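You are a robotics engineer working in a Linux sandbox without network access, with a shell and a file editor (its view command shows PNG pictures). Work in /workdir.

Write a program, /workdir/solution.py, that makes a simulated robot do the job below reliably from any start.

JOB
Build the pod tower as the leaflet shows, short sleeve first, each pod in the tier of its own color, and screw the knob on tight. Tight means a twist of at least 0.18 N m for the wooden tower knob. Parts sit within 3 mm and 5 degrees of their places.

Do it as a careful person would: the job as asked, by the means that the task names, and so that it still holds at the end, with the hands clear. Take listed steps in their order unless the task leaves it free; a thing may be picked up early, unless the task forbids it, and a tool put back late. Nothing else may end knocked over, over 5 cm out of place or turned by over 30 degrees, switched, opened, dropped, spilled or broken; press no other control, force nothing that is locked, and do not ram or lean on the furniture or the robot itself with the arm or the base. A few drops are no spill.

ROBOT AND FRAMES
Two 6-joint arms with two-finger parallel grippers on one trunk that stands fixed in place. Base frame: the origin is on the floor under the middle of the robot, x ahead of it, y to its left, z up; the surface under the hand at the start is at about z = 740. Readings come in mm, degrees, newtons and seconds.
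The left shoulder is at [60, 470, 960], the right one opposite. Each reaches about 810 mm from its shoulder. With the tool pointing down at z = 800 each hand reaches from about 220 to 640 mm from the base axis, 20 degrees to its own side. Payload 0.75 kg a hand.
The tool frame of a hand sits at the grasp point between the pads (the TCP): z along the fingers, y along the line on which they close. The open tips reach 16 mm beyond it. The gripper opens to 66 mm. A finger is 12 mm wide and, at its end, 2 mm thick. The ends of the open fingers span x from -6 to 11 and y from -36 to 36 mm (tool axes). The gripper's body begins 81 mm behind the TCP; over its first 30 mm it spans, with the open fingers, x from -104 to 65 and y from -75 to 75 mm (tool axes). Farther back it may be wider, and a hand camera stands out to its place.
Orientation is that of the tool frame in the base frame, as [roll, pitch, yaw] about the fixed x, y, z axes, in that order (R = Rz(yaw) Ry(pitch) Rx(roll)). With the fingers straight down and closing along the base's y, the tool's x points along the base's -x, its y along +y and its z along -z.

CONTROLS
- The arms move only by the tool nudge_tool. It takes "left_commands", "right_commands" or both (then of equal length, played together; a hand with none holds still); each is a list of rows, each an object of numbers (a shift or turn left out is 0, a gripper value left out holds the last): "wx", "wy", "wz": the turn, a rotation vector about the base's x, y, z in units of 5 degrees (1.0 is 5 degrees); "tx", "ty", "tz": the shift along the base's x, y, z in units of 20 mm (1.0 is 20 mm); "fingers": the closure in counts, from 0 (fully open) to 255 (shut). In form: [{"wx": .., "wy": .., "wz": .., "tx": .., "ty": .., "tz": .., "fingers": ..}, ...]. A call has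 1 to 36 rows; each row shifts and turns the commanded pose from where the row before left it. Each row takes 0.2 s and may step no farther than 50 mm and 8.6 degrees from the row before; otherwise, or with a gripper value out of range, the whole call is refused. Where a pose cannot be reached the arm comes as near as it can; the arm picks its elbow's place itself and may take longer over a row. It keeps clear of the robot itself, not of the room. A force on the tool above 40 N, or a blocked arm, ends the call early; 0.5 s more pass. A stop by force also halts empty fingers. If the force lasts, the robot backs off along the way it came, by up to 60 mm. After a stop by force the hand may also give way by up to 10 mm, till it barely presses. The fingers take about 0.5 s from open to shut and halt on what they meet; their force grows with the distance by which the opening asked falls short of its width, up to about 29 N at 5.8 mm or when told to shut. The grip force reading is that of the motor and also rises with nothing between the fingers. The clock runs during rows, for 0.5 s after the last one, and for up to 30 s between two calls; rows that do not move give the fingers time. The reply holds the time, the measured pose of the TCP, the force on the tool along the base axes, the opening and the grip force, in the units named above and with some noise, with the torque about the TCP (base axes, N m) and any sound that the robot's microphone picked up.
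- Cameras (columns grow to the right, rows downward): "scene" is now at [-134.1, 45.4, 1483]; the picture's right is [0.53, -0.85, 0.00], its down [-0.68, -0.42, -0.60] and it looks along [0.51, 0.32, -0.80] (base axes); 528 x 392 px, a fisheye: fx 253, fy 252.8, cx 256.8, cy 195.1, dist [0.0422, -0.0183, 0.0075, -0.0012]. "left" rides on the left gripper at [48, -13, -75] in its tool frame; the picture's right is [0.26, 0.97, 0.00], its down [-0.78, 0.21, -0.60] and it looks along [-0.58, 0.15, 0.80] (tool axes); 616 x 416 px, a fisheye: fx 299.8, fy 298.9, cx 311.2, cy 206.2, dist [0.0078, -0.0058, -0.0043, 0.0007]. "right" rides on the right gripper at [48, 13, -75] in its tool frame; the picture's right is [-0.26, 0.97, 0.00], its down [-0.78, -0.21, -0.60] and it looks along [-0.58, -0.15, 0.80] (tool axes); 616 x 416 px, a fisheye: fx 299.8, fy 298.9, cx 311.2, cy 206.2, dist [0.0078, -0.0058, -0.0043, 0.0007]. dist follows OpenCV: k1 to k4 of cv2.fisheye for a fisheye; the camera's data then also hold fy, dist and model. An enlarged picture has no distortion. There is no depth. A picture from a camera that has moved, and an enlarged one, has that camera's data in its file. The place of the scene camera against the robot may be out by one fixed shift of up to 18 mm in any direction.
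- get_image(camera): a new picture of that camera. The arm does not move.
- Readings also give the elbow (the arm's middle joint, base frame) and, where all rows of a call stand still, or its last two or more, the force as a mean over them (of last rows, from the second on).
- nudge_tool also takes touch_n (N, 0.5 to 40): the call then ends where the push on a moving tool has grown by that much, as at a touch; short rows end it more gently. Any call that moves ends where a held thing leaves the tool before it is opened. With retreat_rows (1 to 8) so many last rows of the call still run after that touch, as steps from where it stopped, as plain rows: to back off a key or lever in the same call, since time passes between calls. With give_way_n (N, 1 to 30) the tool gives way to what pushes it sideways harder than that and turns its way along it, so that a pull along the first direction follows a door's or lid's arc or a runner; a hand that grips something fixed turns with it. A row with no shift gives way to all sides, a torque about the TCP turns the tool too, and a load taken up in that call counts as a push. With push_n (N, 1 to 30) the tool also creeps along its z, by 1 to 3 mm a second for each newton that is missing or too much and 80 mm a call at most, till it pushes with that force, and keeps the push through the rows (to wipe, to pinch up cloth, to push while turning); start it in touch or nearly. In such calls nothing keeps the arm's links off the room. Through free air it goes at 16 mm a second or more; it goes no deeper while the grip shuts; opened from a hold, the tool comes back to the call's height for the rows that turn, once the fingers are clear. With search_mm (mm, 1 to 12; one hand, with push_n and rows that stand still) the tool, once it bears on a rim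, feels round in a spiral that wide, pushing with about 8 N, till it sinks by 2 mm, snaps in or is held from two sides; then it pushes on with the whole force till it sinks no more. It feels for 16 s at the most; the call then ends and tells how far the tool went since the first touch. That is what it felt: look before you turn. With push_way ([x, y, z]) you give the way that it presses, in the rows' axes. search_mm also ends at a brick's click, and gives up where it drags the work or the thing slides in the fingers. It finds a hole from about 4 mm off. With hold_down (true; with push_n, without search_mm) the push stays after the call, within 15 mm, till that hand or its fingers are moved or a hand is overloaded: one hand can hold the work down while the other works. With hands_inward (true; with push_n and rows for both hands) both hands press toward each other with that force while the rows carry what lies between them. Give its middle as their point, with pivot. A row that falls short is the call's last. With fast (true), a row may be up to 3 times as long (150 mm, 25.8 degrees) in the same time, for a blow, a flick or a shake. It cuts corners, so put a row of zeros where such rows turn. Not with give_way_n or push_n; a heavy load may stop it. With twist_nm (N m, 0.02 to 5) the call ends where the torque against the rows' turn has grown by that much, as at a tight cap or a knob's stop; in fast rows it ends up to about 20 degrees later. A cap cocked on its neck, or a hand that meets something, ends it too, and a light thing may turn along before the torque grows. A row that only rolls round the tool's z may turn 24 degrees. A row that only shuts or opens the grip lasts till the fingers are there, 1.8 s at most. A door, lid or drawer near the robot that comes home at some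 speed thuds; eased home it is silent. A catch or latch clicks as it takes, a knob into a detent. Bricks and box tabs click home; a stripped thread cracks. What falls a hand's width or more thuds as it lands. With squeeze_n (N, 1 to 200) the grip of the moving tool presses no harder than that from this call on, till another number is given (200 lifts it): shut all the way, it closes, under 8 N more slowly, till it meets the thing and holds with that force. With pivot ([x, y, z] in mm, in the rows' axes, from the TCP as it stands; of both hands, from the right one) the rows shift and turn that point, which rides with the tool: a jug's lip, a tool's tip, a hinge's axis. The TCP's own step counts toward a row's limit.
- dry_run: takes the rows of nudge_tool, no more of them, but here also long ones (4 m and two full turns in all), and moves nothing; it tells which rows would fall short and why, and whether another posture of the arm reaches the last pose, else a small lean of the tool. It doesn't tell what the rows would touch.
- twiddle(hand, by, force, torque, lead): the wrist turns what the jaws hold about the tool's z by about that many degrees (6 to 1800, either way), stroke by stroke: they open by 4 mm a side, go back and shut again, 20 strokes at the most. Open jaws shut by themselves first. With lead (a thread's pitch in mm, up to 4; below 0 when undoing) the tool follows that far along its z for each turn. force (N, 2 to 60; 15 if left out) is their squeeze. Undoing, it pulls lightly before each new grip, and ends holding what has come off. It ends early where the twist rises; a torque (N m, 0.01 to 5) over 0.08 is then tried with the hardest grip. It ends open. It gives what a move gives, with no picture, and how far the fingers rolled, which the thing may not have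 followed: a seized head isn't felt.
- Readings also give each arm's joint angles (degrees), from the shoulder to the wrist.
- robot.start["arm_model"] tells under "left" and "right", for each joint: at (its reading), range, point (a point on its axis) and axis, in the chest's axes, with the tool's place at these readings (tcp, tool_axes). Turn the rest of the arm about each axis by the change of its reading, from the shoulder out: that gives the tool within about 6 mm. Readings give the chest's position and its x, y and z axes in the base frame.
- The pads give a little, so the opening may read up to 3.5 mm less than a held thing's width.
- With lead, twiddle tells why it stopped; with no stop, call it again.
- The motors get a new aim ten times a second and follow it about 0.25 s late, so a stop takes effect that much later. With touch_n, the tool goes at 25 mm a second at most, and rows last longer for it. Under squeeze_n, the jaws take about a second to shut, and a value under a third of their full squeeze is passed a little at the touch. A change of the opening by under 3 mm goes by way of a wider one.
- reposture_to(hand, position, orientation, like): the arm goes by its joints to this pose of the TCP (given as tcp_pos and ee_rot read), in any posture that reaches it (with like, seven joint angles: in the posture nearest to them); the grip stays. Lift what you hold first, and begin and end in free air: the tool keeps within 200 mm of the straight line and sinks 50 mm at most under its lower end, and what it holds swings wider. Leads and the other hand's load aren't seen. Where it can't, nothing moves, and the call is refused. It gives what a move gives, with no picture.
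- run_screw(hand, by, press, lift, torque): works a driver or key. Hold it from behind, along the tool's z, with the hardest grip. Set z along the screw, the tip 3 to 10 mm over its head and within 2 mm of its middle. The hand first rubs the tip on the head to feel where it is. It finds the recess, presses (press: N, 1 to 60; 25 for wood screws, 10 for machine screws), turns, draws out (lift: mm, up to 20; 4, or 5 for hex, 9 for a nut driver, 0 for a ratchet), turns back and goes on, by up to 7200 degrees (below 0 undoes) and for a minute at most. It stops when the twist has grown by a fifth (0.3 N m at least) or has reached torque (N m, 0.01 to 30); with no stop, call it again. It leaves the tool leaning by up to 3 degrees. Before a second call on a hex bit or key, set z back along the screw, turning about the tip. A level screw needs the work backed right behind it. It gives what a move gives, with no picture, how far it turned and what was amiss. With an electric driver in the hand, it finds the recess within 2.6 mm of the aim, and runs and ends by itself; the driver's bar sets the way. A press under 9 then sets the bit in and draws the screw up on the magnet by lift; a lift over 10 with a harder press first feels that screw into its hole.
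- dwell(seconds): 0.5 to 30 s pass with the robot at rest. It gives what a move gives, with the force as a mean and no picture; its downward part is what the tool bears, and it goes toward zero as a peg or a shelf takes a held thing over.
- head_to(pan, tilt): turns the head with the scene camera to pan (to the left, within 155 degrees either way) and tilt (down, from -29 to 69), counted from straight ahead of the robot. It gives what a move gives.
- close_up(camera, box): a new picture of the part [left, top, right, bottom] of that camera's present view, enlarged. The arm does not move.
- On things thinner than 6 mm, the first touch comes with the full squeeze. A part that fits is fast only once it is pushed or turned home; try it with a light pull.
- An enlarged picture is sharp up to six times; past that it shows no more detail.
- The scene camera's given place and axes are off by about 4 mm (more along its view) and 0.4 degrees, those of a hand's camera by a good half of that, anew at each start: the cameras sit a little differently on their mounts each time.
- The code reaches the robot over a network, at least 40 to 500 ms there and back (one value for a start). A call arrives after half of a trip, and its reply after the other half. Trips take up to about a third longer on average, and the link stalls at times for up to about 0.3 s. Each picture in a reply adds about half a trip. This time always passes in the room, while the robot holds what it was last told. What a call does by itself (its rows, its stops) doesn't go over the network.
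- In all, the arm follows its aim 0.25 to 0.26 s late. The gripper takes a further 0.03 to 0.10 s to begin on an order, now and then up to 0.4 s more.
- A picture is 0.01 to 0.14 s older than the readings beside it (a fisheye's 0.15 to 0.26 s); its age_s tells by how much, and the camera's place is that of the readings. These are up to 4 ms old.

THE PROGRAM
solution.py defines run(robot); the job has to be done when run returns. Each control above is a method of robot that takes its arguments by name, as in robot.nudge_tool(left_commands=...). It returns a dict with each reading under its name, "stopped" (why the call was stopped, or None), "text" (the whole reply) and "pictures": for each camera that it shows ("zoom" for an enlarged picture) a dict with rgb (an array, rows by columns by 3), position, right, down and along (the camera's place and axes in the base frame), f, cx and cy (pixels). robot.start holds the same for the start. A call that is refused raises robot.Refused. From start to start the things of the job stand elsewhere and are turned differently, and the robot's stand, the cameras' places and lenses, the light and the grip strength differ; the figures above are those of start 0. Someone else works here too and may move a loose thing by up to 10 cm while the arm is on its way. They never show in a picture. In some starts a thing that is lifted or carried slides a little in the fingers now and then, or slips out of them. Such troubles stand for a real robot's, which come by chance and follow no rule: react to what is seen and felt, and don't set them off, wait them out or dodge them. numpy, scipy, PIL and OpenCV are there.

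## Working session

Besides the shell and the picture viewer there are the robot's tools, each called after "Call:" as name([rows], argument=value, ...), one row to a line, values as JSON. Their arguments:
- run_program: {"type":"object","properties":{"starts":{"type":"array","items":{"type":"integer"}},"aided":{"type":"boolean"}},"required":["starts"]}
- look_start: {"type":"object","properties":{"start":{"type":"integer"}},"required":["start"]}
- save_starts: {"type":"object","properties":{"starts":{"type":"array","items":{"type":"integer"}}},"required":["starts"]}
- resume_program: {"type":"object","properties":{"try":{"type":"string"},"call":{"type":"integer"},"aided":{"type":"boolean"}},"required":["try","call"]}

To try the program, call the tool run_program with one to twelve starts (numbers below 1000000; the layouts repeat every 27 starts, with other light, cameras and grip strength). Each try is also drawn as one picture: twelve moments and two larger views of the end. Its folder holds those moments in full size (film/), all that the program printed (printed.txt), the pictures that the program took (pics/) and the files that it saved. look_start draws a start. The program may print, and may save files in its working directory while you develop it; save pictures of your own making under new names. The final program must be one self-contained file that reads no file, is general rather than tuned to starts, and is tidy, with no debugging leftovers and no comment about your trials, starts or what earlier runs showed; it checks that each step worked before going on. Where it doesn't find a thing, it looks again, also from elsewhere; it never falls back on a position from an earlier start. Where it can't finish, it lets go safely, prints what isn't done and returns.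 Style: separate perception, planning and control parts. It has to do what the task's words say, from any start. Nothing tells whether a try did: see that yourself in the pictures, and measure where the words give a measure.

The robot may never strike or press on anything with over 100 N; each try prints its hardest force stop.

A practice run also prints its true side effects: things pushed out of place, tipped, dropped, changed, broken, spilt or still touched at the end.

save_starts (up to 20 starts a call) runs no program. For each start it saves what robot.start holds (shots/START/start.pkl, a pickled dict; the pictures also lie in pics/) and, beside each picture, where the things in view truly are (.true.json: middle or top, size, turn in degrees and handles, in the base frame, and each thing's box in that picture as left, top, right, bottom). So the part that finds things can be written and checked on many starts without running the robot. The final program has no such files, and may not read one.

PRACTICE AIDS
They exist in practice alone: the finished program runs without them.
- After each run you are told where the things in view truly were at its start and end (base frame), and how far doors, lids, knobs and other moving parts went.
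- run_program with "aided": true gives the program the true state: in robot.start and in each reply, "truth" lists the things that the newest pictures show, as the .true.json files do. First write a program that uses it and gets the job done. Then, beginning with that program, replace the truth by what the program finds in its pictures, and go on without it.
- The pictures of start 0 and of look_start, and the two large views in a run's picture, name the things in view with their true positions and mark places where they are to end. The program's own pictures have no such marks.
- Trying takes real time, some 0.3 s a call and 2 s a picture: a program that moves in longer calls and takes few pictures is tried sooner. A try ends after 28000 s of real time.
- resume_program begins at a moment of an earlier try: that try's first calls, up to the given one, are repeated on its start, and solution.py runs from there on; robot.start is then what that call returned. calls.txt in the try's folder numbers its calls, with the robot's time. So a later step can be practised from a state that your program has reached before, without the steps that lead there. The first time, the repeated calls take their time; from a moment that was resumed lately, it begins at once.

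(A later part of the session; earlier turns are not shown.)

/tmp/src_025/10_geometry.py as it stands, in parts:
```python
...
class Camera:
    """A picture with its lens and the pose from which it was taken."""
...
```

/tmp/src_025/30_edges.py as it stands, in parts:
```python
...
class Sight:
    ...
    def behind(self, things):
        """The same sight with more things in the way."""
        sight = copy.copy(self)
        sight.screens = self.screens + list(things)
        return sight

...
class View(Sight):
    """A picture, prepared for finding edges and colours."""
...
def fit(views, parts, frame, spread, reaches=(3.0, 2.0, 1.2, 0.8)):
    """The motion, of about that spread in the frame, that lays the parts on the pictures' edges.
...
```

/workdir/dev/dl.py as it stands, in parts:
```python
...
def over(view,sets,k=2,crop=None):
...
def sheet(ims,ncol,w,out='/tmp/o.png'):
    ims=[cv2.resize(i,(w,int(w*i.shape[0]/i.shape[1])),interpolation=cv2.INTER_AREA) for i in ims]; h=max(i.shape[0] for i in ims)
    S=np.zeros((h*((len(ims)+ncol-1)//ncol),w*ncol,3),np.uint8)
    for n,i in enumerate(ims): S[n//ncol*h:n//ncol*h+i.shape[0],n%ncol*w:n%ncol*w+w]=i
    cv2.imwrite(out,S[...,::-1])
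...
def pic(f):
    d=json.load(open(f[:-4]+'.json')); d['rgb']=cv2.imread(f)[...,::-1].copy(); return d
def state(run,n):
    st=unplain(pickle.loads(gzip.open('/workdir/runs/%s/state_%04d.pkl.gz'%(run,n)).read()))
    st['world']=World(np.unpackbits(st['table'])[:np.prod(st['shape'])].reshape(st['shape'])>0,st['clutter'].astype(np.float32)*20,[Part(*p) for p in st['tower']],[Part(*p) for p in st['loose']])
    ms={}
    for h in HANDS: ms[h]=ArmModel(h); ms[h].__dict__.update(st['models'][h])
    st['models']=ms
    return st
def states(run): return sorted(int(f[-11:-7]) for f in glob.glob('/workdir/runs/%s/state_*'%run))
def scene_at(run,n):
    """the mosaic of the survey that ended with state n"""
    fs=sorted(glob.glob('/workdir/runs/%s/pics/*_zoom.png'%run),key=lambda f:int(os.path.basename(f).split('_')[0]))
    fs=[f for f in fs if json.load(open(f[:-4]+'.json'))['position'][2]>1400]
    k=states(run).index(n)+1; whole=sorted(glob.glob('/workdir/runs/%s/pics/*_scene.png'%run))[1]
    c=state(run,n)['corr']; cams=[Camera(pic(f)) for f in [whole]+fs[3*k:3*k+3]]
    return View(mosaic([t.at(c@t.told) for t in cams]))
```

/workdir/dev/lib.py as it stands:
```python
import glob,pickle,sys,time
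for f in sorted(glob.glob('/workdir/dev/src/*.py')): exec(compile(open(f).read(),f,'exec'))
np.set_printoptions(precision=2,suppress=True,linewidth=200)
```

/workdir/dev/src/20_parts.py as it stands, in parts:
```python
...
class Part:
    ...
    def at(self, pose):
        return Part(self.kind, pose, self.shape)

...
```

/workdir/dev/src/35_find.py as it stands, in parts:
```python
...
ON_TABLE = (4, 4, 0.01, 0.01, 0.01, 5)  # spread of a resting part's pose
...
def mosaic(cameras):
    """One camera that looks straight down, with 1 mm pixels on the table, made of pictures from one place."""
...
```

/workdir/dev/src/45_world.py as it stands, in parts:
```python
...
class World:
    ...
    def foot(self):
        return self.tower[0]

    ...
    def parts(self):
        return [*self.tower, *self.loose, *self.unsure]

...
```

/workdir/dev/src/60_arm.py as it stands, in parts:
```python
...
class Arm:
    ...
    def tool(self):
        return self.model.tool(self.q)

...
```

```bash
cd /workdir && sed -n '/^ 112 /,/^ 137 /p;/^ 561 /,$p' runs/027_start15/log.txt | cut -c1-190; grep -h -B3 -A3 "changed by as much" runs/027_start1[345]/log.txt | cut -c1-130; grep -h -B6 "over the stud" runs/027_start*/log.txt | cut -c1-150; sed -n '/^ 36[0-9] /,/^ 38[0-9] .*survey/p' runs/027_start6/log.txt | cut -c1-150; head -3 runs/027_start13/log.txt | cut -c1-200
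```

```text
 112   368 survey  => tower 1 loose 14 missing [] | foot err [-0.6 -0.  -0. ] yaw 0.5 skews [] | FALLEN knob@[468.3  84.2 774. ] lean 180 (6s)
 112   368 choose_site  => Site([382.4 -90.  740. ] None []) 
 112   368 plan_relay  => T(knob@[468.3  84.2 774. ] tilt45 cost5.5 Pl(right table [ 454.7 -388.5  757. ] rel6)) (15s)
 112   368 pick T(knob@[468.3  84.2 774. ] tilt45 cost5.5 Pl(right table [ 454.7 -388.5  757. ] rel6))
 115   405   sight_part knob@[468.3  84.2 774. ] => 0.90 moved [-0.1  1.3 -1.8] err [-0.7  2.5 -1.8] lean 179.9/180 
 118   411   settle  => True miss [-0.2  0.8 -0.6] 
 119   412   fingers  => 32.3 
 120   415 place Pl(right table [ 454.7 -388.5  757. ] rel6)
 122   423   sight_load  => 0.85 moved [ 0.8 -0.6 -2.3] turned [-0.5  0.2  0.4] err [1.6 1.2 0.4] lean 90.1/90 
 122   423   SETBACK could not seat the knob as it now lies in the fingers
 126   429 survey  => tower 1 loose 13 missing [] | foot err [-0.6 -0.  -0. ] yaw 0.5 skews [] 
 126   429 plan_setting_down  => Pl(right table [ 412.  -420.5  772.5] rel0) 
 126   429 place Pl(right table [ 412.  -420.5  772.5] rel0)
 128   437   sight_load  => 0.85 moved [-0.1 -0.   0.2] turned [-0.1  0.9  0.1] err [1.4 0.5 0.3] lean 133.8/135 
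 129   441   settle  => True miss [1.  1.1 0. ] 
 130   444   lower  => True miss [0.6 0.4 1. ] F [0.2, -0.4, 2.4] 
 137   453 survey  => tower 1 loose 13 missing ['knob'] | foot err [-0.5 -0.  -0. ] yaw 0.5 skews [] | TRUE knob [([400.0, -420.0, 760.0], 134)] (6s)
 561  1630 survey  => tower 14 loose 0 missing ['knob'] | foot err [ 0.2 -0.3  0. ] yaw 0.7 skews ['-0.4/-1.0', '-0.4/0.0'] | TRUE knob [([400.0, -420.0, 760.0], 134)] (6s)
 561  1630 seek knob
 566  1657 plan_relay  => T(knob@[ 366.2 -549.1  773.9] tilt40 cost7.5 Pl(right table [ 514.7 -408.5  757. ] rel0)) (5s)
 566  1657 pick T(knob@[ 366.2 -549.1  773.9] tilt40 cost7.5 Pl(right table [ 514.7 -408.5  757. ] rel0))
 569  1669   sight_part knob@[ 366.2 -549.1  773.9] => 0.40 moved [-0.7  0.7  0. ] err [ -34.5 -128.4   -3.1] lean 180.0/134 
 569  1669   SETBACK the knob is no longer where it was
 573  1676 END real 2762 cpu 289
 129   409   glide  => True miss [-0.5 -0.2  0.2] 
 130   411   lower  => True miss [ 0.9 -0.9  0.2] F [0.2, 0.0, 1.4] 
 131   411   sight_load  => 0.76 moved [-0.1  0.  -0.3] turned [ 0.   0.  -0.1] err [ 0.3 -0.3  1.3] yaw -0.4 lean 0.5/1 
 132   414     STOP stopped in row 8 (left hand): the force on the tool changed by as much as was asked; the commanded pose now li
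 132   414   lower  => False miss [ 0.   0.  89.1] F [0.3, 1.0, -1.3] 
 134   422   lower  => True miss [-0.6 -0.2  0.4] F [-0.2, -1.2, -0.2] 
 141   433   seating  => 0.89 moved [ 0.  0. -0.] yaw 0.2 err [ 1.7  0.1 -0. ] yaw -0.5 
--
 278   747   glide  => True miss [-0.3  0.1  0.7] 
 279   750   lower  => True miss [ 1.6 -0.2  1.4] F [0.2, -0.2, 0.2] 
 280   750   sight_load  => 0.76 moved [-0.2 -0.1  0.3] turned [-0.  -0.1  0.1] err [1.1 0.1 1.8] yaw -0.1 
 281   754     STOP stopped in row 10 (right hand): the force on the tool changed by as much as was asked; the commanded pose now 
 281   754   lower  => False miss [ 0.5  0.4 19.8] F [-1.7, -0.7, -0.4] 
 283   758   lower  => True miss [-0.5  0.7  1.1] F [0.7, 1.0, 3.5] 
 290   770   seating  => 0.87 moved [-0.  -0.  -0.1] yaw 0.6 err [ 1.4 -0.6 -0.1] yaw -0.1 
--
 440  1080   glide  => True miss [ 0.1  0.4 -0.1] 
 442  1083   lower  => True miss [1.  1.1 4.2] F [-1.6, -1.8, 14.0] 
 443  1083   sight_load  => 0.93 moved [-0.1 -0.4 -0.1] turned [-0.  -2.7  0. ] err [-1.4 -1.5 -0.7] lean 3.1/7 
 444  1087     STOP stopped in row 9 (right hand): the force on the tool changed by as much as was asked; the commanded pose now l
 444  1087   lower  => False miss [ 0.1  1.3 19.5] F [-1.9, -2.0, 1.1] 
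 446  1092   lower  => True miss [-0.8 -0.  -1.4] F [0.3, 0.3, 0.5] 
 453  1103   seating  => 0.96 moved [-0.2 -0.4 -0.5] yaw 0.0 err [-2.3 -0.9 -0.5] 
--
 185   579   glide  => True miss [-0.5 -0.8 -2.7] 
 186   581   lower  => True miss [ 0.1 -0.3  4.3] F [0.2, 0.0, 0.2] 
 187   581   sight_load  => 0.77 moved [0.3 0.2 0.4] turned [ 0. -0.  0.] err [0.1 0.7 0.9] yaw 0.4 lean 0.6/1 
 188   585     STOP stopped in row 10 (left hand): the force on the tool changed by as much as was asked; the commanded pose now l
 188   585   lower  => False miss [ 0.2  0.6 84.5] F [-0.4, 1.5, -0.8] 
 190   592   lower  => True miss [-0.5 -0.  -1.9] F [0.1, 0.3, 0.7] 
 197   605   seating  => 0.92 moved [ 0.   0.1 -0.2] yaw -0.5 err [-0.3  0.  -0.2] yaw 0.5 
 410  1014   fingers  => 26.9 
 411  1017 place Pl(right post [410.9 -96.5 884. ] rel0)
 418  1033   sight_load  => 1.00 moved [-0.6  0.3 -0.9] turned [-0.  3. -0.] err [-3.4 -0.3 -0.9] lean 3.0/0 
 418  1033   sight_tower  => 0.69 tip moved [-0.2 -0.7  0.8] yaw 0.2 err [-1.3 -1.2  0.8] yaw 0.9 
 422  1039   glide  => True miss [-0.1  0.1 -0.9] 
 425  1046   lower  => False miss [4.7 3.2 5.7] F [1.1, -0.5, 13.3] 
 425  1046   SETBACK could not get the ferrule over the stud
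--
 330   803 place Pl(right post [387.4  62.1 860. ] rel0)
 336   814   sight_load  => 0.88 moved [ 0.1 -0.2  0.1] turned [-0.   0.5 -0.3] err [-5.2  1.4  1.2] yaw 0.3 lean 0.7/0 
 336   814   sight_tower  => 0.73 tip moved [-1.3 -0.2  4. ] yaw 0.9 err [-4.9  1.9  4. ] yaw 1.0 
 345   824   glide  => True miss [ 0.1 -0.1 -2.3] 
 347   828   lower  => True miss [-0.4  1.1  1.1] F [-0.7, 0.5, 0.2] 
 348   828   sight_load  => 0.79 moved [ 2.3 -0.1  3.9] turned [-0.3  0.4 -0.1] err [-4.2  1.1  0.6] yaw 0.3 
 348   828   SETBACK could not get the green tier over the stud
 365   868 survey  => tower 8 loose 7 missing [] | foot err [-1.3 -3.2  0. ] yaw 0.5 skews ['1.0/2.0'] 
 365   868 plan_relay  => None (2s)
 365   868 plan_relay  => T(green tier@[ 561.  -180.6  740. ] tilt20 cost1.0 Pl(right table [ 600. -220.  740.] rel0)) (2s)
 365   868 pick T(green tier@[ 561.  -180.6  740. ] tilt20 cost1.0 Pl(right table [ 600. -220.  740.] rel0))
 368   882   sight_part green tier@[ 561.  -180.6  740. ] => 0.88 moved [-0.5  0.1  0.7] err [-3.5 -2.5  0.7] yaw 0.5 
 371   887   settle  => True miss [-0.1 -0.7 -0.7] 
 372   888   fingers  => 18.1 
 373   890 place Pl(right table [ 600. -220.  740.] rel0)
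 374   892   SETBACK the green tier slipped out of the fingers
 375   893   STOP stopped in row 1 (right hand): the held thing left the tool; the commanded pose is now the measured one
 375   893   SETBACK could not move freely
 379   898 survey  => tower 8 loose 7 missing [] | foot err [-1.3 -3.2  0. ] yaw 0.6 skews ['1.0/2.0'] (2s)
 379   898 plan_relay  => None (2s)
 379   898 plan_relay  => T(green tier@[ 603.8 -229.8  740. ] tilt20 cost1.2 Pl(right table [ 560. -180.  740.] rel0)) (2s)
 379   898 pick T(green tier@[ 603.8 -229.8  740. ] tilt20 cost1.2 Pl(right table [ 560. -180.  740.] rel0))
 382   914   sight_part green tier@[ 603.8 -229.8  740. ] => 0.86 moved [-0.7  0.4  0.7] err [-2.9 -2.4  0.7] yaw 0.4 
 384   918   settle  => True miss [0.6 0.6 1.3] 
 385   919   fingers  => 18.1 
 386   922 place Pl(right table [ 560. -180.  740.] rel0)
 388   925   sight_load  => 0.76 moved [ 0.3 -0.4 -0. ] turned [ 0.1  0.2 -0.3] err [-3.2 -2.3  0.2] yaw -0.1 lean 0.5/1 
 389   929   settle  => True miss [-2.2 -1.1 -1.2] 
 390   931   lower  => True miss [2.7 1.9 2.3] F [0.5, -0.3, 1.2] 
 397   941 survey  => tower 8 loose 7 missing [] | foot err [-1.4 -3.2  0. ] yaw 0.7 skews ['0.9/2.0'] 
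 397   941 plan_relay  => None (3s)
 397   941 plan_relay  => T(green tier@[ 563.2 -178.2  740. ] tilt10 cost1.2 Pl(right table [ 600. -220.  740.] rel0)) (3s)
 397   941 pick T(green tier@[ 563.2 -178.2  740. ] tilt10 cost1.2 Pl(right table [ 600. -220.  740.] rel0))
 400   956   sight_part green tier@[ 563.2 -178.2  740. ] => 0.86 moved [-0.6  0.5  0.6] err [-3.3 -2.7  0.6] yaw -0.2 
 402   961   settle  => True miss [0.4 0.6 0.2] 
 403   962   fingers  => 18.6 
 404   965 place Pl(right table [ 600. -220.  740.] rel0)
 406   966   sight_load  => 0.83 moved [-0.6 -0.8 -0.8] turned [ 0.1 -0.  -0.2] err [-3.5 -2.1  0.8] yaw -0.1 
 409   972   settle  => True miss [ 0.6 -1.1 -0.3] 
 412   979   lower  => True miss [2.2 1.5 2.2] F [-1.0, -1.8, 6.4] 
 419   988 survey  => tower 8 loose 7 missing [] | foot err [-1.3 -3.2  0. ] yaw 0.7 skews ['0.9/2.0'] 
 419   988 plan_relay  => None (3s)
 419   988 plan_relay  => T(green tier@[ 602.7 -219.1  740. ] tilt20 cost1.3 Pl(right table [ 560. -180.  740.] rel0)) (3s)
 419   988 pick T(green tier@[ 602.7 -219.1  740. ] tilt20 cost1.3 Pl(right table [ 560. -180.  740.] rel0))
 422  1002   sight_part green tier@[ 602.7 -219.1  740. ] => 0.83 moved [-0.7  0.3  0.7] err [-3.  -2.9  0.7] yaw 0.5 
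 424  1006   settle  => True miss [ 0.6  0.1 -0.2] 
 425  1008   fingers  => 18.6 
 426  1010 place Pl(right table [ 560. -180.  740.] rel0)
 428  1014   sight_load  => 0.78 moved [ 0.7 -0.7 -0.1] turned [ 0.1 -0.1 -0.3] err [-2.4 -2.4  0.7] yaw 0.5 lean 0.4/1 
 430  1019   settle  => True miss [ 0.6 -0.3  0.1] 
 431  1021   lower  => True miss [ 1.4 -0.3  1.7] F [-1.2, -1.3, 1.9] 
 438  1031 survey  => tower 8 loose 7 missing [] | foot err [-1.3 -3.2  0. ] yaw 0.6 skews ['0.9/2.0'] 
 438  1031 plan_relay  => None (3s)
 438  1031 plan_relay  => T(green tier@[ 562.2 -180.5  740. ] tilt20 cost1.1 Pl(right table [ 600. -220.  740.] rel0)) (3s)
 438  1031 pick T(green tier@[ 562.2 -180.5  740. ] tilt20 cost1.1 Pl(right table [ 600. -220.  740.] rel0))
 441  1046   sight_part green tier@[ 562.2 -180.5  740. ] => 0.83 moved [-0.7  0.7  0.8] err [-3.5 -1.9  0.8] yaw -0.3 
 444  1051   settle  => True miss [-0.6 -0.7 -0.6] 
 445  1052   fingers  => 18.1 
 446  1054 place Pl(right table [ 600. -220.  740.] rel0)
 448  1058   sight_load  => 0.87 moved [ 0.5 -0.9 -0.1] turned [ 0.1 -0.  -0.4] err [-3.  -2.3  1. ] yaw 0.2 
 452  1065   settle  => True miss [-0.2 -1.  -1.1] 
 454  1069   lower  => True miss [2.1 0.6 1.8] F [-0.5, -0.9, 3.4] 
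 461  1079 survey  => tower 8 loose 7 missing [] | foot err [-1.3 -3.2  0. ] yaw 0.6 skews ['0.9/2.0'] 
 461  1079 plan_relay  => None (2s)
 461  1079 plan_relay  => T(green tier@[ 603.1 -220.   740. ] tilt20 cost1.1 Pl(right table [ 560. -180.  740.] rel0)) (2s)
 461  1079 pick T(green tier@[ 603.1 -220.   740. ] tilt20 cost1.1 Pl(right table [ 560. -180.  740.] rel0))
 464  1092   sight_part green tier@[ 603.1 -220.   740. ] => 0.88 moved [-0.7  0.2  0.8] err [-3.6 -2.8  0.8] yaw -0.3 
 467  1097   settle  => True miss [ 0.5 -0.2 -0.1] 
 468  1098   fingers  => 18.1 
 469  1100 place Pl(right table [ 560. -180.  740.] rel0)
 471  1102   sight_load  => 0.81 moved [-0.3 -1.  -0.2] turned [ 0.2  0.1 -0.2] err [-2.9 -2.5  0.9] yaw 0.5 lean 0.7/1 
 472  1105   settle  => True miss [ 0.7 -1.2  1.7] 
 473  1108   lower  => True miss [ 1.4 -0.   2.1] F [0.9, 0.2, 4.5] 
 480  1117 survey  => tower 8 loose 7 missing [] | foot err [-1.3 -3.2  0. ] yaw 0.4 skews ['1.2/2.0'] 
 480  1117 plan_relay  => None (2s)
 480  1117 plan_relay  => T(green tier@[ 562.4 -180.4  740. ] tilt10 cost1.2 Pl(right table [ 600. -220.  740.] rel0)) (2s)
 480  1117 pick T(green tier@[ 562.4 -180.4  740. ] tilt10 cost1.2 Pl(right table [ 600. -220.  740.] rel0))
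 483  1130   sight_part green tier@[ 562.4 -180.4  740. ] => 0.90 moved [-0.6  0.2  0.4] err [-3.3 -2.3  0.4] yaw -0.3 
 486  1135   settle  => True miss [-0.6 -0.5  0. ] 
 487  1136   fingers  => 18.1 
 488  1139 place Pl(right table [ 600. -220.  740.] rel0)
 490  1140   sight_load  => 0.88 moved [ 0.1 -0.8 -0.3] turned [ 0.2 -0.  -0.3] err [-3.4 -2.5  0.8] yaw -0.4 
 492  1144   settle  => True miss [-0.8  1.4 -0.5] 
 493  1147   lower  => True miss [-0.4 -0.3  1.5] F [-2.0, 0.6, 3.1] 
 500  1157 survey  => tower 8 loose 7 missing [] | foot err [-1.3 -3.2  0. ] yaw 0.7 skews ['0.9/2.0'] 
 500  1157 plan_relay  => None (2s)
 500  1157 plan_relay  => T(green tier@[ 601.1 -220.4  740. ] tilt20 cost1.1 Pl(right table [ 560. -180.  740.] rel0)) (2s)
 500  1157 pick T(green tier@[ 601.1 -220.4  740. ] tilt20 cost1.1 Pl(right table [ 560. -180.  740.] rel0))
 503  1170   sight_part green tier@[ 601.1 -220.4  740. ] => 0.89 moved [-0.3  0.6  0.6] err [-3.2 -2.8  0.6] yaw -0.0 
 505  1174   settle  => True miss [-0.6  0.6 -0.7] 
 506  1175   fingers  => 18.1 
 507  1177 place Pl(right table [ 560. -180.  740.] rel0)
 509  1179   sight_load  => 0.81 moved [-0.3 -1.1 -0.1] turned [ 0.3 -0.1  0. ] err [-3.  -2.4  0.8] yaw 0.2 
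 511  1183   settle  => True miss [ 0.9 -0.9  0.8] 
 512  1186   lower  => True miss [1.  2.8 1.8] F [-3.8, -2.8, 2.4] 
 519  1195 survey  => tower 8 loose 7 missing [] | foot err [-1.4 -3.2  0. ] yaw 0.5 skews ['1.0/2.0'] 
 519  1195 plan_relay  => None (2s)
 519  1195 plan_relay  => T(green tier@[ 561.9 -177.2  740. ] tilt40 cost2.3 Pl(right table [600. -20. 740.] rel0)) 
 519  1195 pick T(green tier@[ 561.9 -177.2  740. ] tilt40 cost2.3 Pl(right table [600. -20. 740.] rel0))
 522  1207   sight_part green tier@[ 561.9 -177.2  740. ] => 0.79 moved [-0.1  0.3  0.3] err [-2.2 -2.9  0.3] yaw 0.5 
 524  1212   settle  => True miss [0.  0.6 0.4] 
 525  1213   fingers  => 18.6 
 526  1215 place Pl(right table [600. -20. 740.] rel0)
 528  1219   sight_load  => 0.73 moved [-0.4 -0.6  0.1] turned [-0.  -0.2 -0.2] err [-2.8 -2.5  0.5] yaw -0.0 
 529  1223   settle  => True miss [-1.   0.1 -0.8] 
 530  1225   lower  => True miss [-0.4  1.6  1.2] F [-4.1, -2.5, 2.1] 
 537  1236 survey  => tower 8 loose 7 missing [] | foot err [-1.3 -3.2  0. ] yaw 0.8 skews ['0.9/2.0'] 
 537  1236 pick T(green tier@[601.5 -18.5 740. ] tilt50 cost4.0 Pl(left post [458.7 141.8 860. ] rel0))
 540  1247   sight_part green tier@[601.5 -18.5 740. ] => 0.80 moved [ 0.6  0.9 -0. ] err [-1.9 -1.5 -0. ] yaw 0.3 
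 542  1252   settle  => True miss [-0.5 -0.4 -0.2] 
 543  1253   fingers  => 18.1 
 544  1255 place Pl(left post [458.7 141.8 860. ] rel0)
 550  1267   sight_load  => 0.76 moved [-0.1  0.8 -0.2] turned [-0.1  0.   0.2] err [-1.8 -2.6  0.8] yaw 0.3 
 550  1267   sight_tower  => 0.64 tip moved [-1.2 -0.3  0.9] yaw -0.3 err [-2.6 -3.5  0.9] yaw 0.4 
 555  1273   glide  => True miss [ 0.2 -0.3  0.1] 
 556  1275   lower  => True miss [-0.   0.8  0.3] F [0.9, 0.5, 0.7] 
 557  1275   sight_load  => 0.78 moved [0.1 0.6 0.2] turned [ 0.1 -0.   0. ] err [-2.5 -2.2  0.1] yaw 0.2 
 558  1280   lower  => True miss [-0.2  0.6  0.4] F [0.6, -1.6, 1.4] 
 565  1290   seating  => 0.91 moved [ 0.   0.3 -0.3] yaw 0.2 err [-1.2 -2.6 -0.3] yaw 0.4 
 565  1290 survey  => tower 9 loose 6 missing [] | foot err [-2.2 -2.8  0. ] yaw 0.3 skews ['1.9/2.0', '0.2/0.0'] 
 565  1290 pick T(green pod@[482.7 318.6 740. ] tilt0 cost0.5 Pl(left tier [485.8 181.3 837. ] rel3))
 568  1299   sight_part green pod@[482.7 318.6 740. ] => 0.98 moved [-0.6 -0.2  0.4] err [-2.9 -2.6  0.4] 
 572  1305   settle  => True miss [ 0.4  0.6 -1.5] 
 573  1307   fingers  => 44.2 
 574  1310 place Pl(left tier [485.8 181.3 837. ] rel3)
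 576  1314   sight_load  => 0.90 moved [-0.2  1.  -0.1] turned [ 0.2  0.7 -0. ] err [-2.1 -3.   0.8] 
 576  1314   sight_tower  => 0.77 tip moved [-0.6  0.6  0.4] yaw -0.2 err [-1.7 -2.2  0.4] yaw 0.2 
 581  1321   settle  => True miss [ 0.9  0.5 -0.7] 
 582  1324   lower  => True miss [-0.3  0.7 -1.1] F [0.8, -0.9, 1.1] 
 584  1326   glide  => True miss [-0.7  0.  -0.5] 
 591  1335   seating  => 0.93 moved [0.1 0.4 0.4] yaw -0.0 err [-1.  -2.9 -0.6] 
 591  1335 survey  => tower 10 loose 5 missing [] | foot err [-1.8 -2.5  0. ] yaw 0.2 skews ['1.6/2.0', '0.5/0.0'] 
 591  1335 pick T(green pod@[617.5 352.6 740. ] tilt10 cost0.7 Pl(left tier [419.  170.3 837. ] rel6))
 594  1344   sight_part green pod@[617.5 352.6 740. ] => 0.96 moved [-0.3  1.  -0.2] err [-2.8 -2.4 -0.2] 
 599  1351   settle  => True miss [ 0.   0.4 -1.1] 
 600  1353   fingers  => 44.2 
 601  1355 place Pl(left tier [419.  170.3 837. ] rel6)
 603  1360   sight_load  => 0.84 moved [-0.9  0.5 -0.8] turned [-0.1 -1.6  0. ] err [-1.9 -2.2  0.9] lean 1.9/0 
 603  1360   sight_tower  => 0.80 tip moved [-0.4  0.8  0.9] yaw -0.2 err [-1.4 -2.   0.9] yaw 0.4 
 606  1366   settle  => True miss [0.4 0.2 0. ] 
 607  1368   lower  => True miss [ 0.7 -0.6  0.6] F [0.9, 0.3, 1.1] 
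 611  1372   glide  => False miss [-1.   0.7 -0.9] 
 618  1381   seating  => 0.96 moved [-0.1  0.5  0.2] yaw -0.0 err [-1.1 -2.4 -0.8] lean 0.6/0 
 618  1381 survey  => tower 11 loose 4 missing [] | foot err [-2.  -2.4  0. ] yaw 0.5 skews ['1.5/2.0', '-0.7/0.0'] 
 618  1381 pick T(green pod@[ 487.5 -294.9  740. ] tilt40 cost1.1 Pl(right tier [429.6 103.8 837. ] rel6))
 621  1392   sight_part green pod@[ 487.5 -294.9  740. ] => 0.90 moved [-0.4  1.   0.8] err [-2.9 -1.9  0.8] 
 623  1396   settle  => True miss [-0.2 -0.9 -0.5] 
 624  1398   fingers  => 44.2 
 625  1400 place Pl(right tier [429.6 103.8 837. ] rel6)
 628  1410   sight_load  => 0.85 moved [ 1.7 -0.2 -1.4] turned [-0.2 -0.5  0.1] err [-3.8 -2.7 -0.2] lean 0.9/1 
 628  1410   sight_tower  => 0.64 tip moved [-2.1 -0.1  0.8] yaw -0.0 err [-3.3 -2.7  0.8] yaw -0.2 
 630  1414   settle  => True miss [0.9 0.6 0.3] 
 631  1416   lower  => True miss [ 0.3 -0.6  0.6] F [0.7, 0.5, 0.7] 
 634  1419   glide  => True miss [-0.5 -0.9 -1.4] 
 641  1430   seating  => 0.94 moved [ 0.1 -0.2  0.2] yaw 0.0 err [-1.2 -2.8 -0.7] 
 641  1430 survey  => tower 12 loose 3 missing [] | foot err [-2.  -2.5  0.1] yaw 0.2 skews ['1.3/2.0', '-0.2/0.0'] 
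 641  1430 pick T(green pod@[467.4 -52.9 740. ] tilt30 cost1.2 Pl(left tier [496.9 114.2 837.1] rel6))
 644  1440   sight_part green pod@[467.4 -52.9 740. ] => 0.88 moved [0.2 0.4 0.6] err [-2.4 -2.6  0.6] 
 649  1448   settle  => True miss [ 0.7 -0.6  0.9] 
 650  1450   fingers  => 44.9 
 651  1452 place Pl(left tier [496.9 114.2 837.1] rel6)
 653  1457   sight_load  => 0.84 moved [0.1 0.9 0.3] turned [ 0.1 -0.5  0. ] err [-1.7 -1.9 -0.2] lean 0.8/0 
 653  1457   sight_tower  => 0.97 tip moved [-0.3  0.9  1.5] yaw -0.1 err [-1.6 -1.5  1.5] yaw -0.1 
 654  1461   settle  => True miss [0.1 0.1 1.6] 
 655  1464   lower  => True miss [ 0.5  1.2 -0.2] F [0.0, -0.6, 0.2] 
 657  1466   glide  => True miss [-0.8  0.3  0.7] 
 664  1475   seating  => 0.96 moved [-0.   0.3 -0.1] yaw -0.0 err [-1.3 -2.5 -0.9] lean 0.6/0 
 664  1475 survey  => tower 13 loose 2 missing [] | foot err [-2.1 -2.5  0.3] yaw -0.1 skews ['1.2/2.0', '0.1/0.0'] 
 664  1475 pick T(ferrule@[373.2 -78.2 740. ] tilt30 cost0.9 Pl(left post [457.9 142.5 884.2] rel0))
 667  1486   sight_part ferrule@[373.2 -78.2 740. ] => 0.90 moved [ 1.  -2.4 -1.5] err [-1.8 -5.6 -1.5] 
 672  1494   settle  => True miss [ 0.6  0.4 -1.1] 
 673  1495   fingers  => 27.0 
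 674  1497 place Pl(left post [457.9 142.5 884.2] rel0)
 680  1507   sight_load  => 0.91 moved [-0.3  1.  -1.3] turned [-0.1  0.6  0. ] err [-0.2 -2.9 -0.8] lean 0.8/0 
 680  1507   sight_tower  => 0.76 tip moved [-0.4  0.   1.2] yaw 0.5 err [-2.5 -2.5  1.5] yaw 0.4 lean 0.7/0 
 686  1514   glide  => True miss [0.3 0.3 0.3] 
 687  1516   lower  => True miss [ 0.8 -0.8  1. ] F [0.3, -0.5, 0.8] 
 688  1516   sight_load  => 0.98 moved [ 0.1  0.5 -0.4] turned [-0.1  0.3  0. ] err [-0.6 -2.2 -1.2] lean 1.1/2 
 689  1519   lower  => True miss [ 0.7  0.2 -0.1] F [0.8, -1.4, 0.2] 
 696  1529   seating  => 0.98 moved [-0.4 -0.4 -1.4] yaw -0.0 err [-1.7 -2.8 -0.7] 
 696  1529 survey  => tower 14 loose 1 missing [] | foot err [-2.3 -2.5  0.8] yaw -0.0 skews ['0.7/2.0', '-0.1/0.0'] 
 696  1529 pick T(knob@[540.1 459.7 740. ] tilt0 cost0.2 Pl(left thread [457.7 142.5 896.8] rel0))
 699  1537   sight_part knob@[540.1 459.7 740. ] => 0.92 moved [-0.6  0.3 -1.4] err [-2.4 -3.  -1.4] 
 702  1542   settle  => True miss [ 0.3  0.4 -0.5] 
 703  1544   fingers  => 32.4 
 704  1546 place Pl(left thread [457.7 142.5 896.8] rel0)
 710  1555   sight_load  => 0.90 moved [ 0.8  0.5 -0.4] turned [-0.   0.5  0. ] err [-2.  -3.4 -0.3] lean 0.8/1 
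 710  1555   sight_tower  => 0.73 tip moved [-0.3 -1.1  0.2] yaw -0.1 err [-2.6 -3.5  1. ] yaw -0.1 lean 0.7/0 
 714  1560   glide  => True miss [-0.4 -0.1 -0.6] 
 715  1561   lower  => True miss [-0.  -0.5  0.7] F [1.4, -1.1, 1.2] 
 716  1561   sight_load  => 0.94 moved [0.1 0.  0.1] turned [-0.2 -0.1  0. ] err [-2.1 -3.3  0.6] lean 1.0/1 
 716  1561   catch_thread left [457.3 141.6 910. ]
 718  1572     stroke  => True twist 0.00 q5 -160 z 931.4 
 719  1572     sight_load  => 0.85 moved [ 0.  -0.7  1. ] turned [-0.3  0.8  0. ] err [-2.3 -2.7 -0.5] lean 0.6/0 
 719  1572   turn_knob left knob@[457.6 141.3 900.5]
 724  1586     sight_part knob@[457.6 141.3 900.5] => 0.89 moved [0.1 0.1 0.4] err [-2.3 -3.6 -0. ] 
 725  1588     settle  => True miss [-0.4  0.3  1.6] 
 726  1589     fingers  => 32.7 
 728  1599     stroke  => True twist 0.04 q5 -159 z 933.3 
 733  1614     sight_part knob@[457.7 141.4 901. ] => 0.82 moved [ 0.   0.1 -1. ] err [-2.3 -3.5 -0.1] 
 742  1624     settle  => False miss [ 1.3 -1.  -0.7] 
 749  1636 END real 2855 cpu 235
  44   166   NOTE right hand out of reach, approached as far as the arm can row 7 (row 7: joint 6 at its end (1 is at the shoulder); short by 8.0 mm and 1.0 degrees)
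  44   166   SETBACK could not move freely
  49   179 set_up  => tower 1 loose 14 missing [] | foot err [-0.2 -0.8 -0. ] yaw -0.2 skews [] (70s)
```

```bash
cd /workdir && cat > /tmp/a.py <<'E'
exec(open('/workdir/dev/dl.py').read())
M=pickle.load(open('runs/027_start6/moves.pkl','rb')); st=state('027_start6',states('027_start6')[-1]); m=st['models']['left']
for mv in M:
    if 724<=mv[0]<=743:
        n,h,q0,path,aim,slack,q,contact,load,rest,r,F,T=mv
        print(n,len(path),'to',m.tool(path[-1]).p,'got',m.tool(q).p,'dq cmd',(path[-1]-q0).round(2),'got',(q-q0).round(2),F)
print(q)
ims=[]
for run in ('027_start6','027_start15'):
    n=states(run)[-1]; st=state(run,n); w=st['world']
    fs=sorted(glob.glob('/workdir/runs/%s/pics/*_zoom.png'%run),key=lambda f:int(os.path.basename(f).split('_')[0]))
    fs=[f for f in fs if json.load(open(f[:-4]+'.json'))['position'][2]>1400]; whole=sorted(glob.glob('/workdir/runs/%s/pics/*_scene.png'%run))[1]
    v=View(mosaic([t.at(st['corr']@t.told) for t in [Camera(pic(f)) for f in [whole]+fs[-3:]]]))
    vb=v.behind(w.loose); parts=w.tower
    print(run,len(parts),fit([vb],parts,parts[0].pose,ON_TABLE)[1],fit([vb],parts,parts[0].pose,(2,2,.01,.01,.01,.01),(1.2,0.8))[1])
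    ims.append(over(v,[(parts,(255,255,0))],3,30))
    for k in states(run)[1::3]:
        w=state(run,k)['world']; v=scene_at(run,k); print(k,len(w.tower),'%.2f'%fit([v.behind(w.loose)],w.tower,w.foot.pose,(2,2,.01,.01,.01,.01),(1.2,0.8))[1],end='; ')
sheet(ims,2,800)
E
python /tmp/a.py
```

```text
725 2 to [457.7 141.4 932.5] got [457.3 141.7 934.1] dq cmd [-0.1 -0.9  0.9 -0.5 -1.4 -0.1] got [-0.2 -0.9  0.6 -0.3 -0.9  0.3] [3.7, -2.8, -0.3]
728 40 to [457.1 141.8 930.2] got [457.5 141.4 933.3] dq cmd [   0.1    0.1    0.6   -0.1   -0.7 -319.9] got [   0.     0.1    0.1    0.    -0.2 -319.4] [2.8, -1.7, 1.7]
729 1 to [457.5 141.4 933.3] got [457.3 141.5 933.4] dq cmd [0. 0. 0. 0. 0. 0.] got [ 0.  -0.1  0.1 -0.  -0.   0. ] [1.5, -2.0, -1.2]
732 27 to [457.1 141.6 933.6] got [457.5 142.5 937. ] dq cmd [  0.    0.    0.    0.    0.  319.5] got [ -0.1  -0.3  -0.1  -0.1   0.3 319.1] [0.5, 0.7, -1.3]
734 2 to [457.7 141.5 931.4] got [457.1 141.5 926.5] dq cmd [ 0.1  0.6  0.1 -0.  -0.4  0.1] got [ 0.1  1.2 -0.1 -0.  -0.2  0.4] [-2.0, 2.0, 0.5]
735 1 to [457.7 141.5 931.4] got [457.7 141.2 929. ] dq cmd [-0.1 -0.6  0.1  0.  -0.2 -0.4] got [ 0.  -0.3  0.  -0.1 -0.2  0. ] [0.6, -0.5, -1.2]
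736 1 to [457.7 141.5 931.4] got [458.4 141.2 933.8] dq cmd [-0.1 -0.3  0.1  0.1 -0.  -0.4] got [-0.  -0.5 -0.1 -0.   0.  -0.4] [2.1, -2.1, -1.2]
737 1 to [457.7 141.5 931.4] got [458.9 141.1 934. ] dq cmd [-0.   0.2  0.2  0.1 -0.   0.1] got [-0.1 -0.1  0.1  0.3 -0.2 -0.2] [-0.2, -0.4, 1.6]
738 1 to [457.7 141.5 931.4] got [458.2 140.9 933.1] dq cmd [ 0.1  0.2  0.1 -0.2  0.2  0.2] got [ 0.1  0.1 -0.1 -0.2  0.2  0.2] [0.6, -0.9, 0.7]
739 1 to [457.8 141.4 933.1] got [456.6 141.5 932.2] dq cmd [ 0.   0.  -0.  -0.1  0.2  0. ] got [ 0.1  0.1  0.  -0.2  0.5  0.1] [-1.9, 2.2, -0.7]
740 1 to [457.6 141.5 932.2] got [456.6 142.2 931. ] dq cmd [ 0.   0.   0.  -0.2 -0.2  0. ] got [ 0.   0.1  0.1 -0.2 -0.  -0.1] [-0.1, 0.3, 0.2]
741 1 to [457.6 141.5 931. ] got [457.  141.7 930.7] dq cmd [ 0.  -0.  -0.  -0.  -0.4  0. ] got [ 0.   0.1 -0.1  0.  -0.1 -0. ] [-2.1, 1.2, -0.3]
742 1 to [457.6 141.5 930.7] got [459.  140.5 930.7] dq cmd [ 0.   0.  -0.  -0.1 -0.2  0. ] got [-0.   0.  -0.  -0.1 -0.7  0. ] [-0.5, 0.2, 0.1]
743 1 to [459.  140.5 930.7] got [459.  140.5 930.6] dq cmd [0. 0. 0. 0. 0. 0.] got [ 0.  0.  0. -0. -0.  0.] [-0.2, 0.3, 0.0]
[ 40.2  34.8  63.2  -2.9  81.9 159.8]
027_start6 14 0.5506243249518078 0.560734573050061
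71 1 0.78; 123 1 0.80; 200 4 0.84; 275 7 0.80; 346 8 0.78; 397 8 0.77; 461 8 0.78; 519 8 0.77; 591 10 0.77; 664 13 0.75; 027_start15 14 0.5671871924997332 0.43367754475614695
72 1 0.68; 112 1 0.80; 164 2 0.78; 243 5 0.80; 317 8 0.80; 390 11 0.81; 471 14 0.82; 561 14 0.44; 
```

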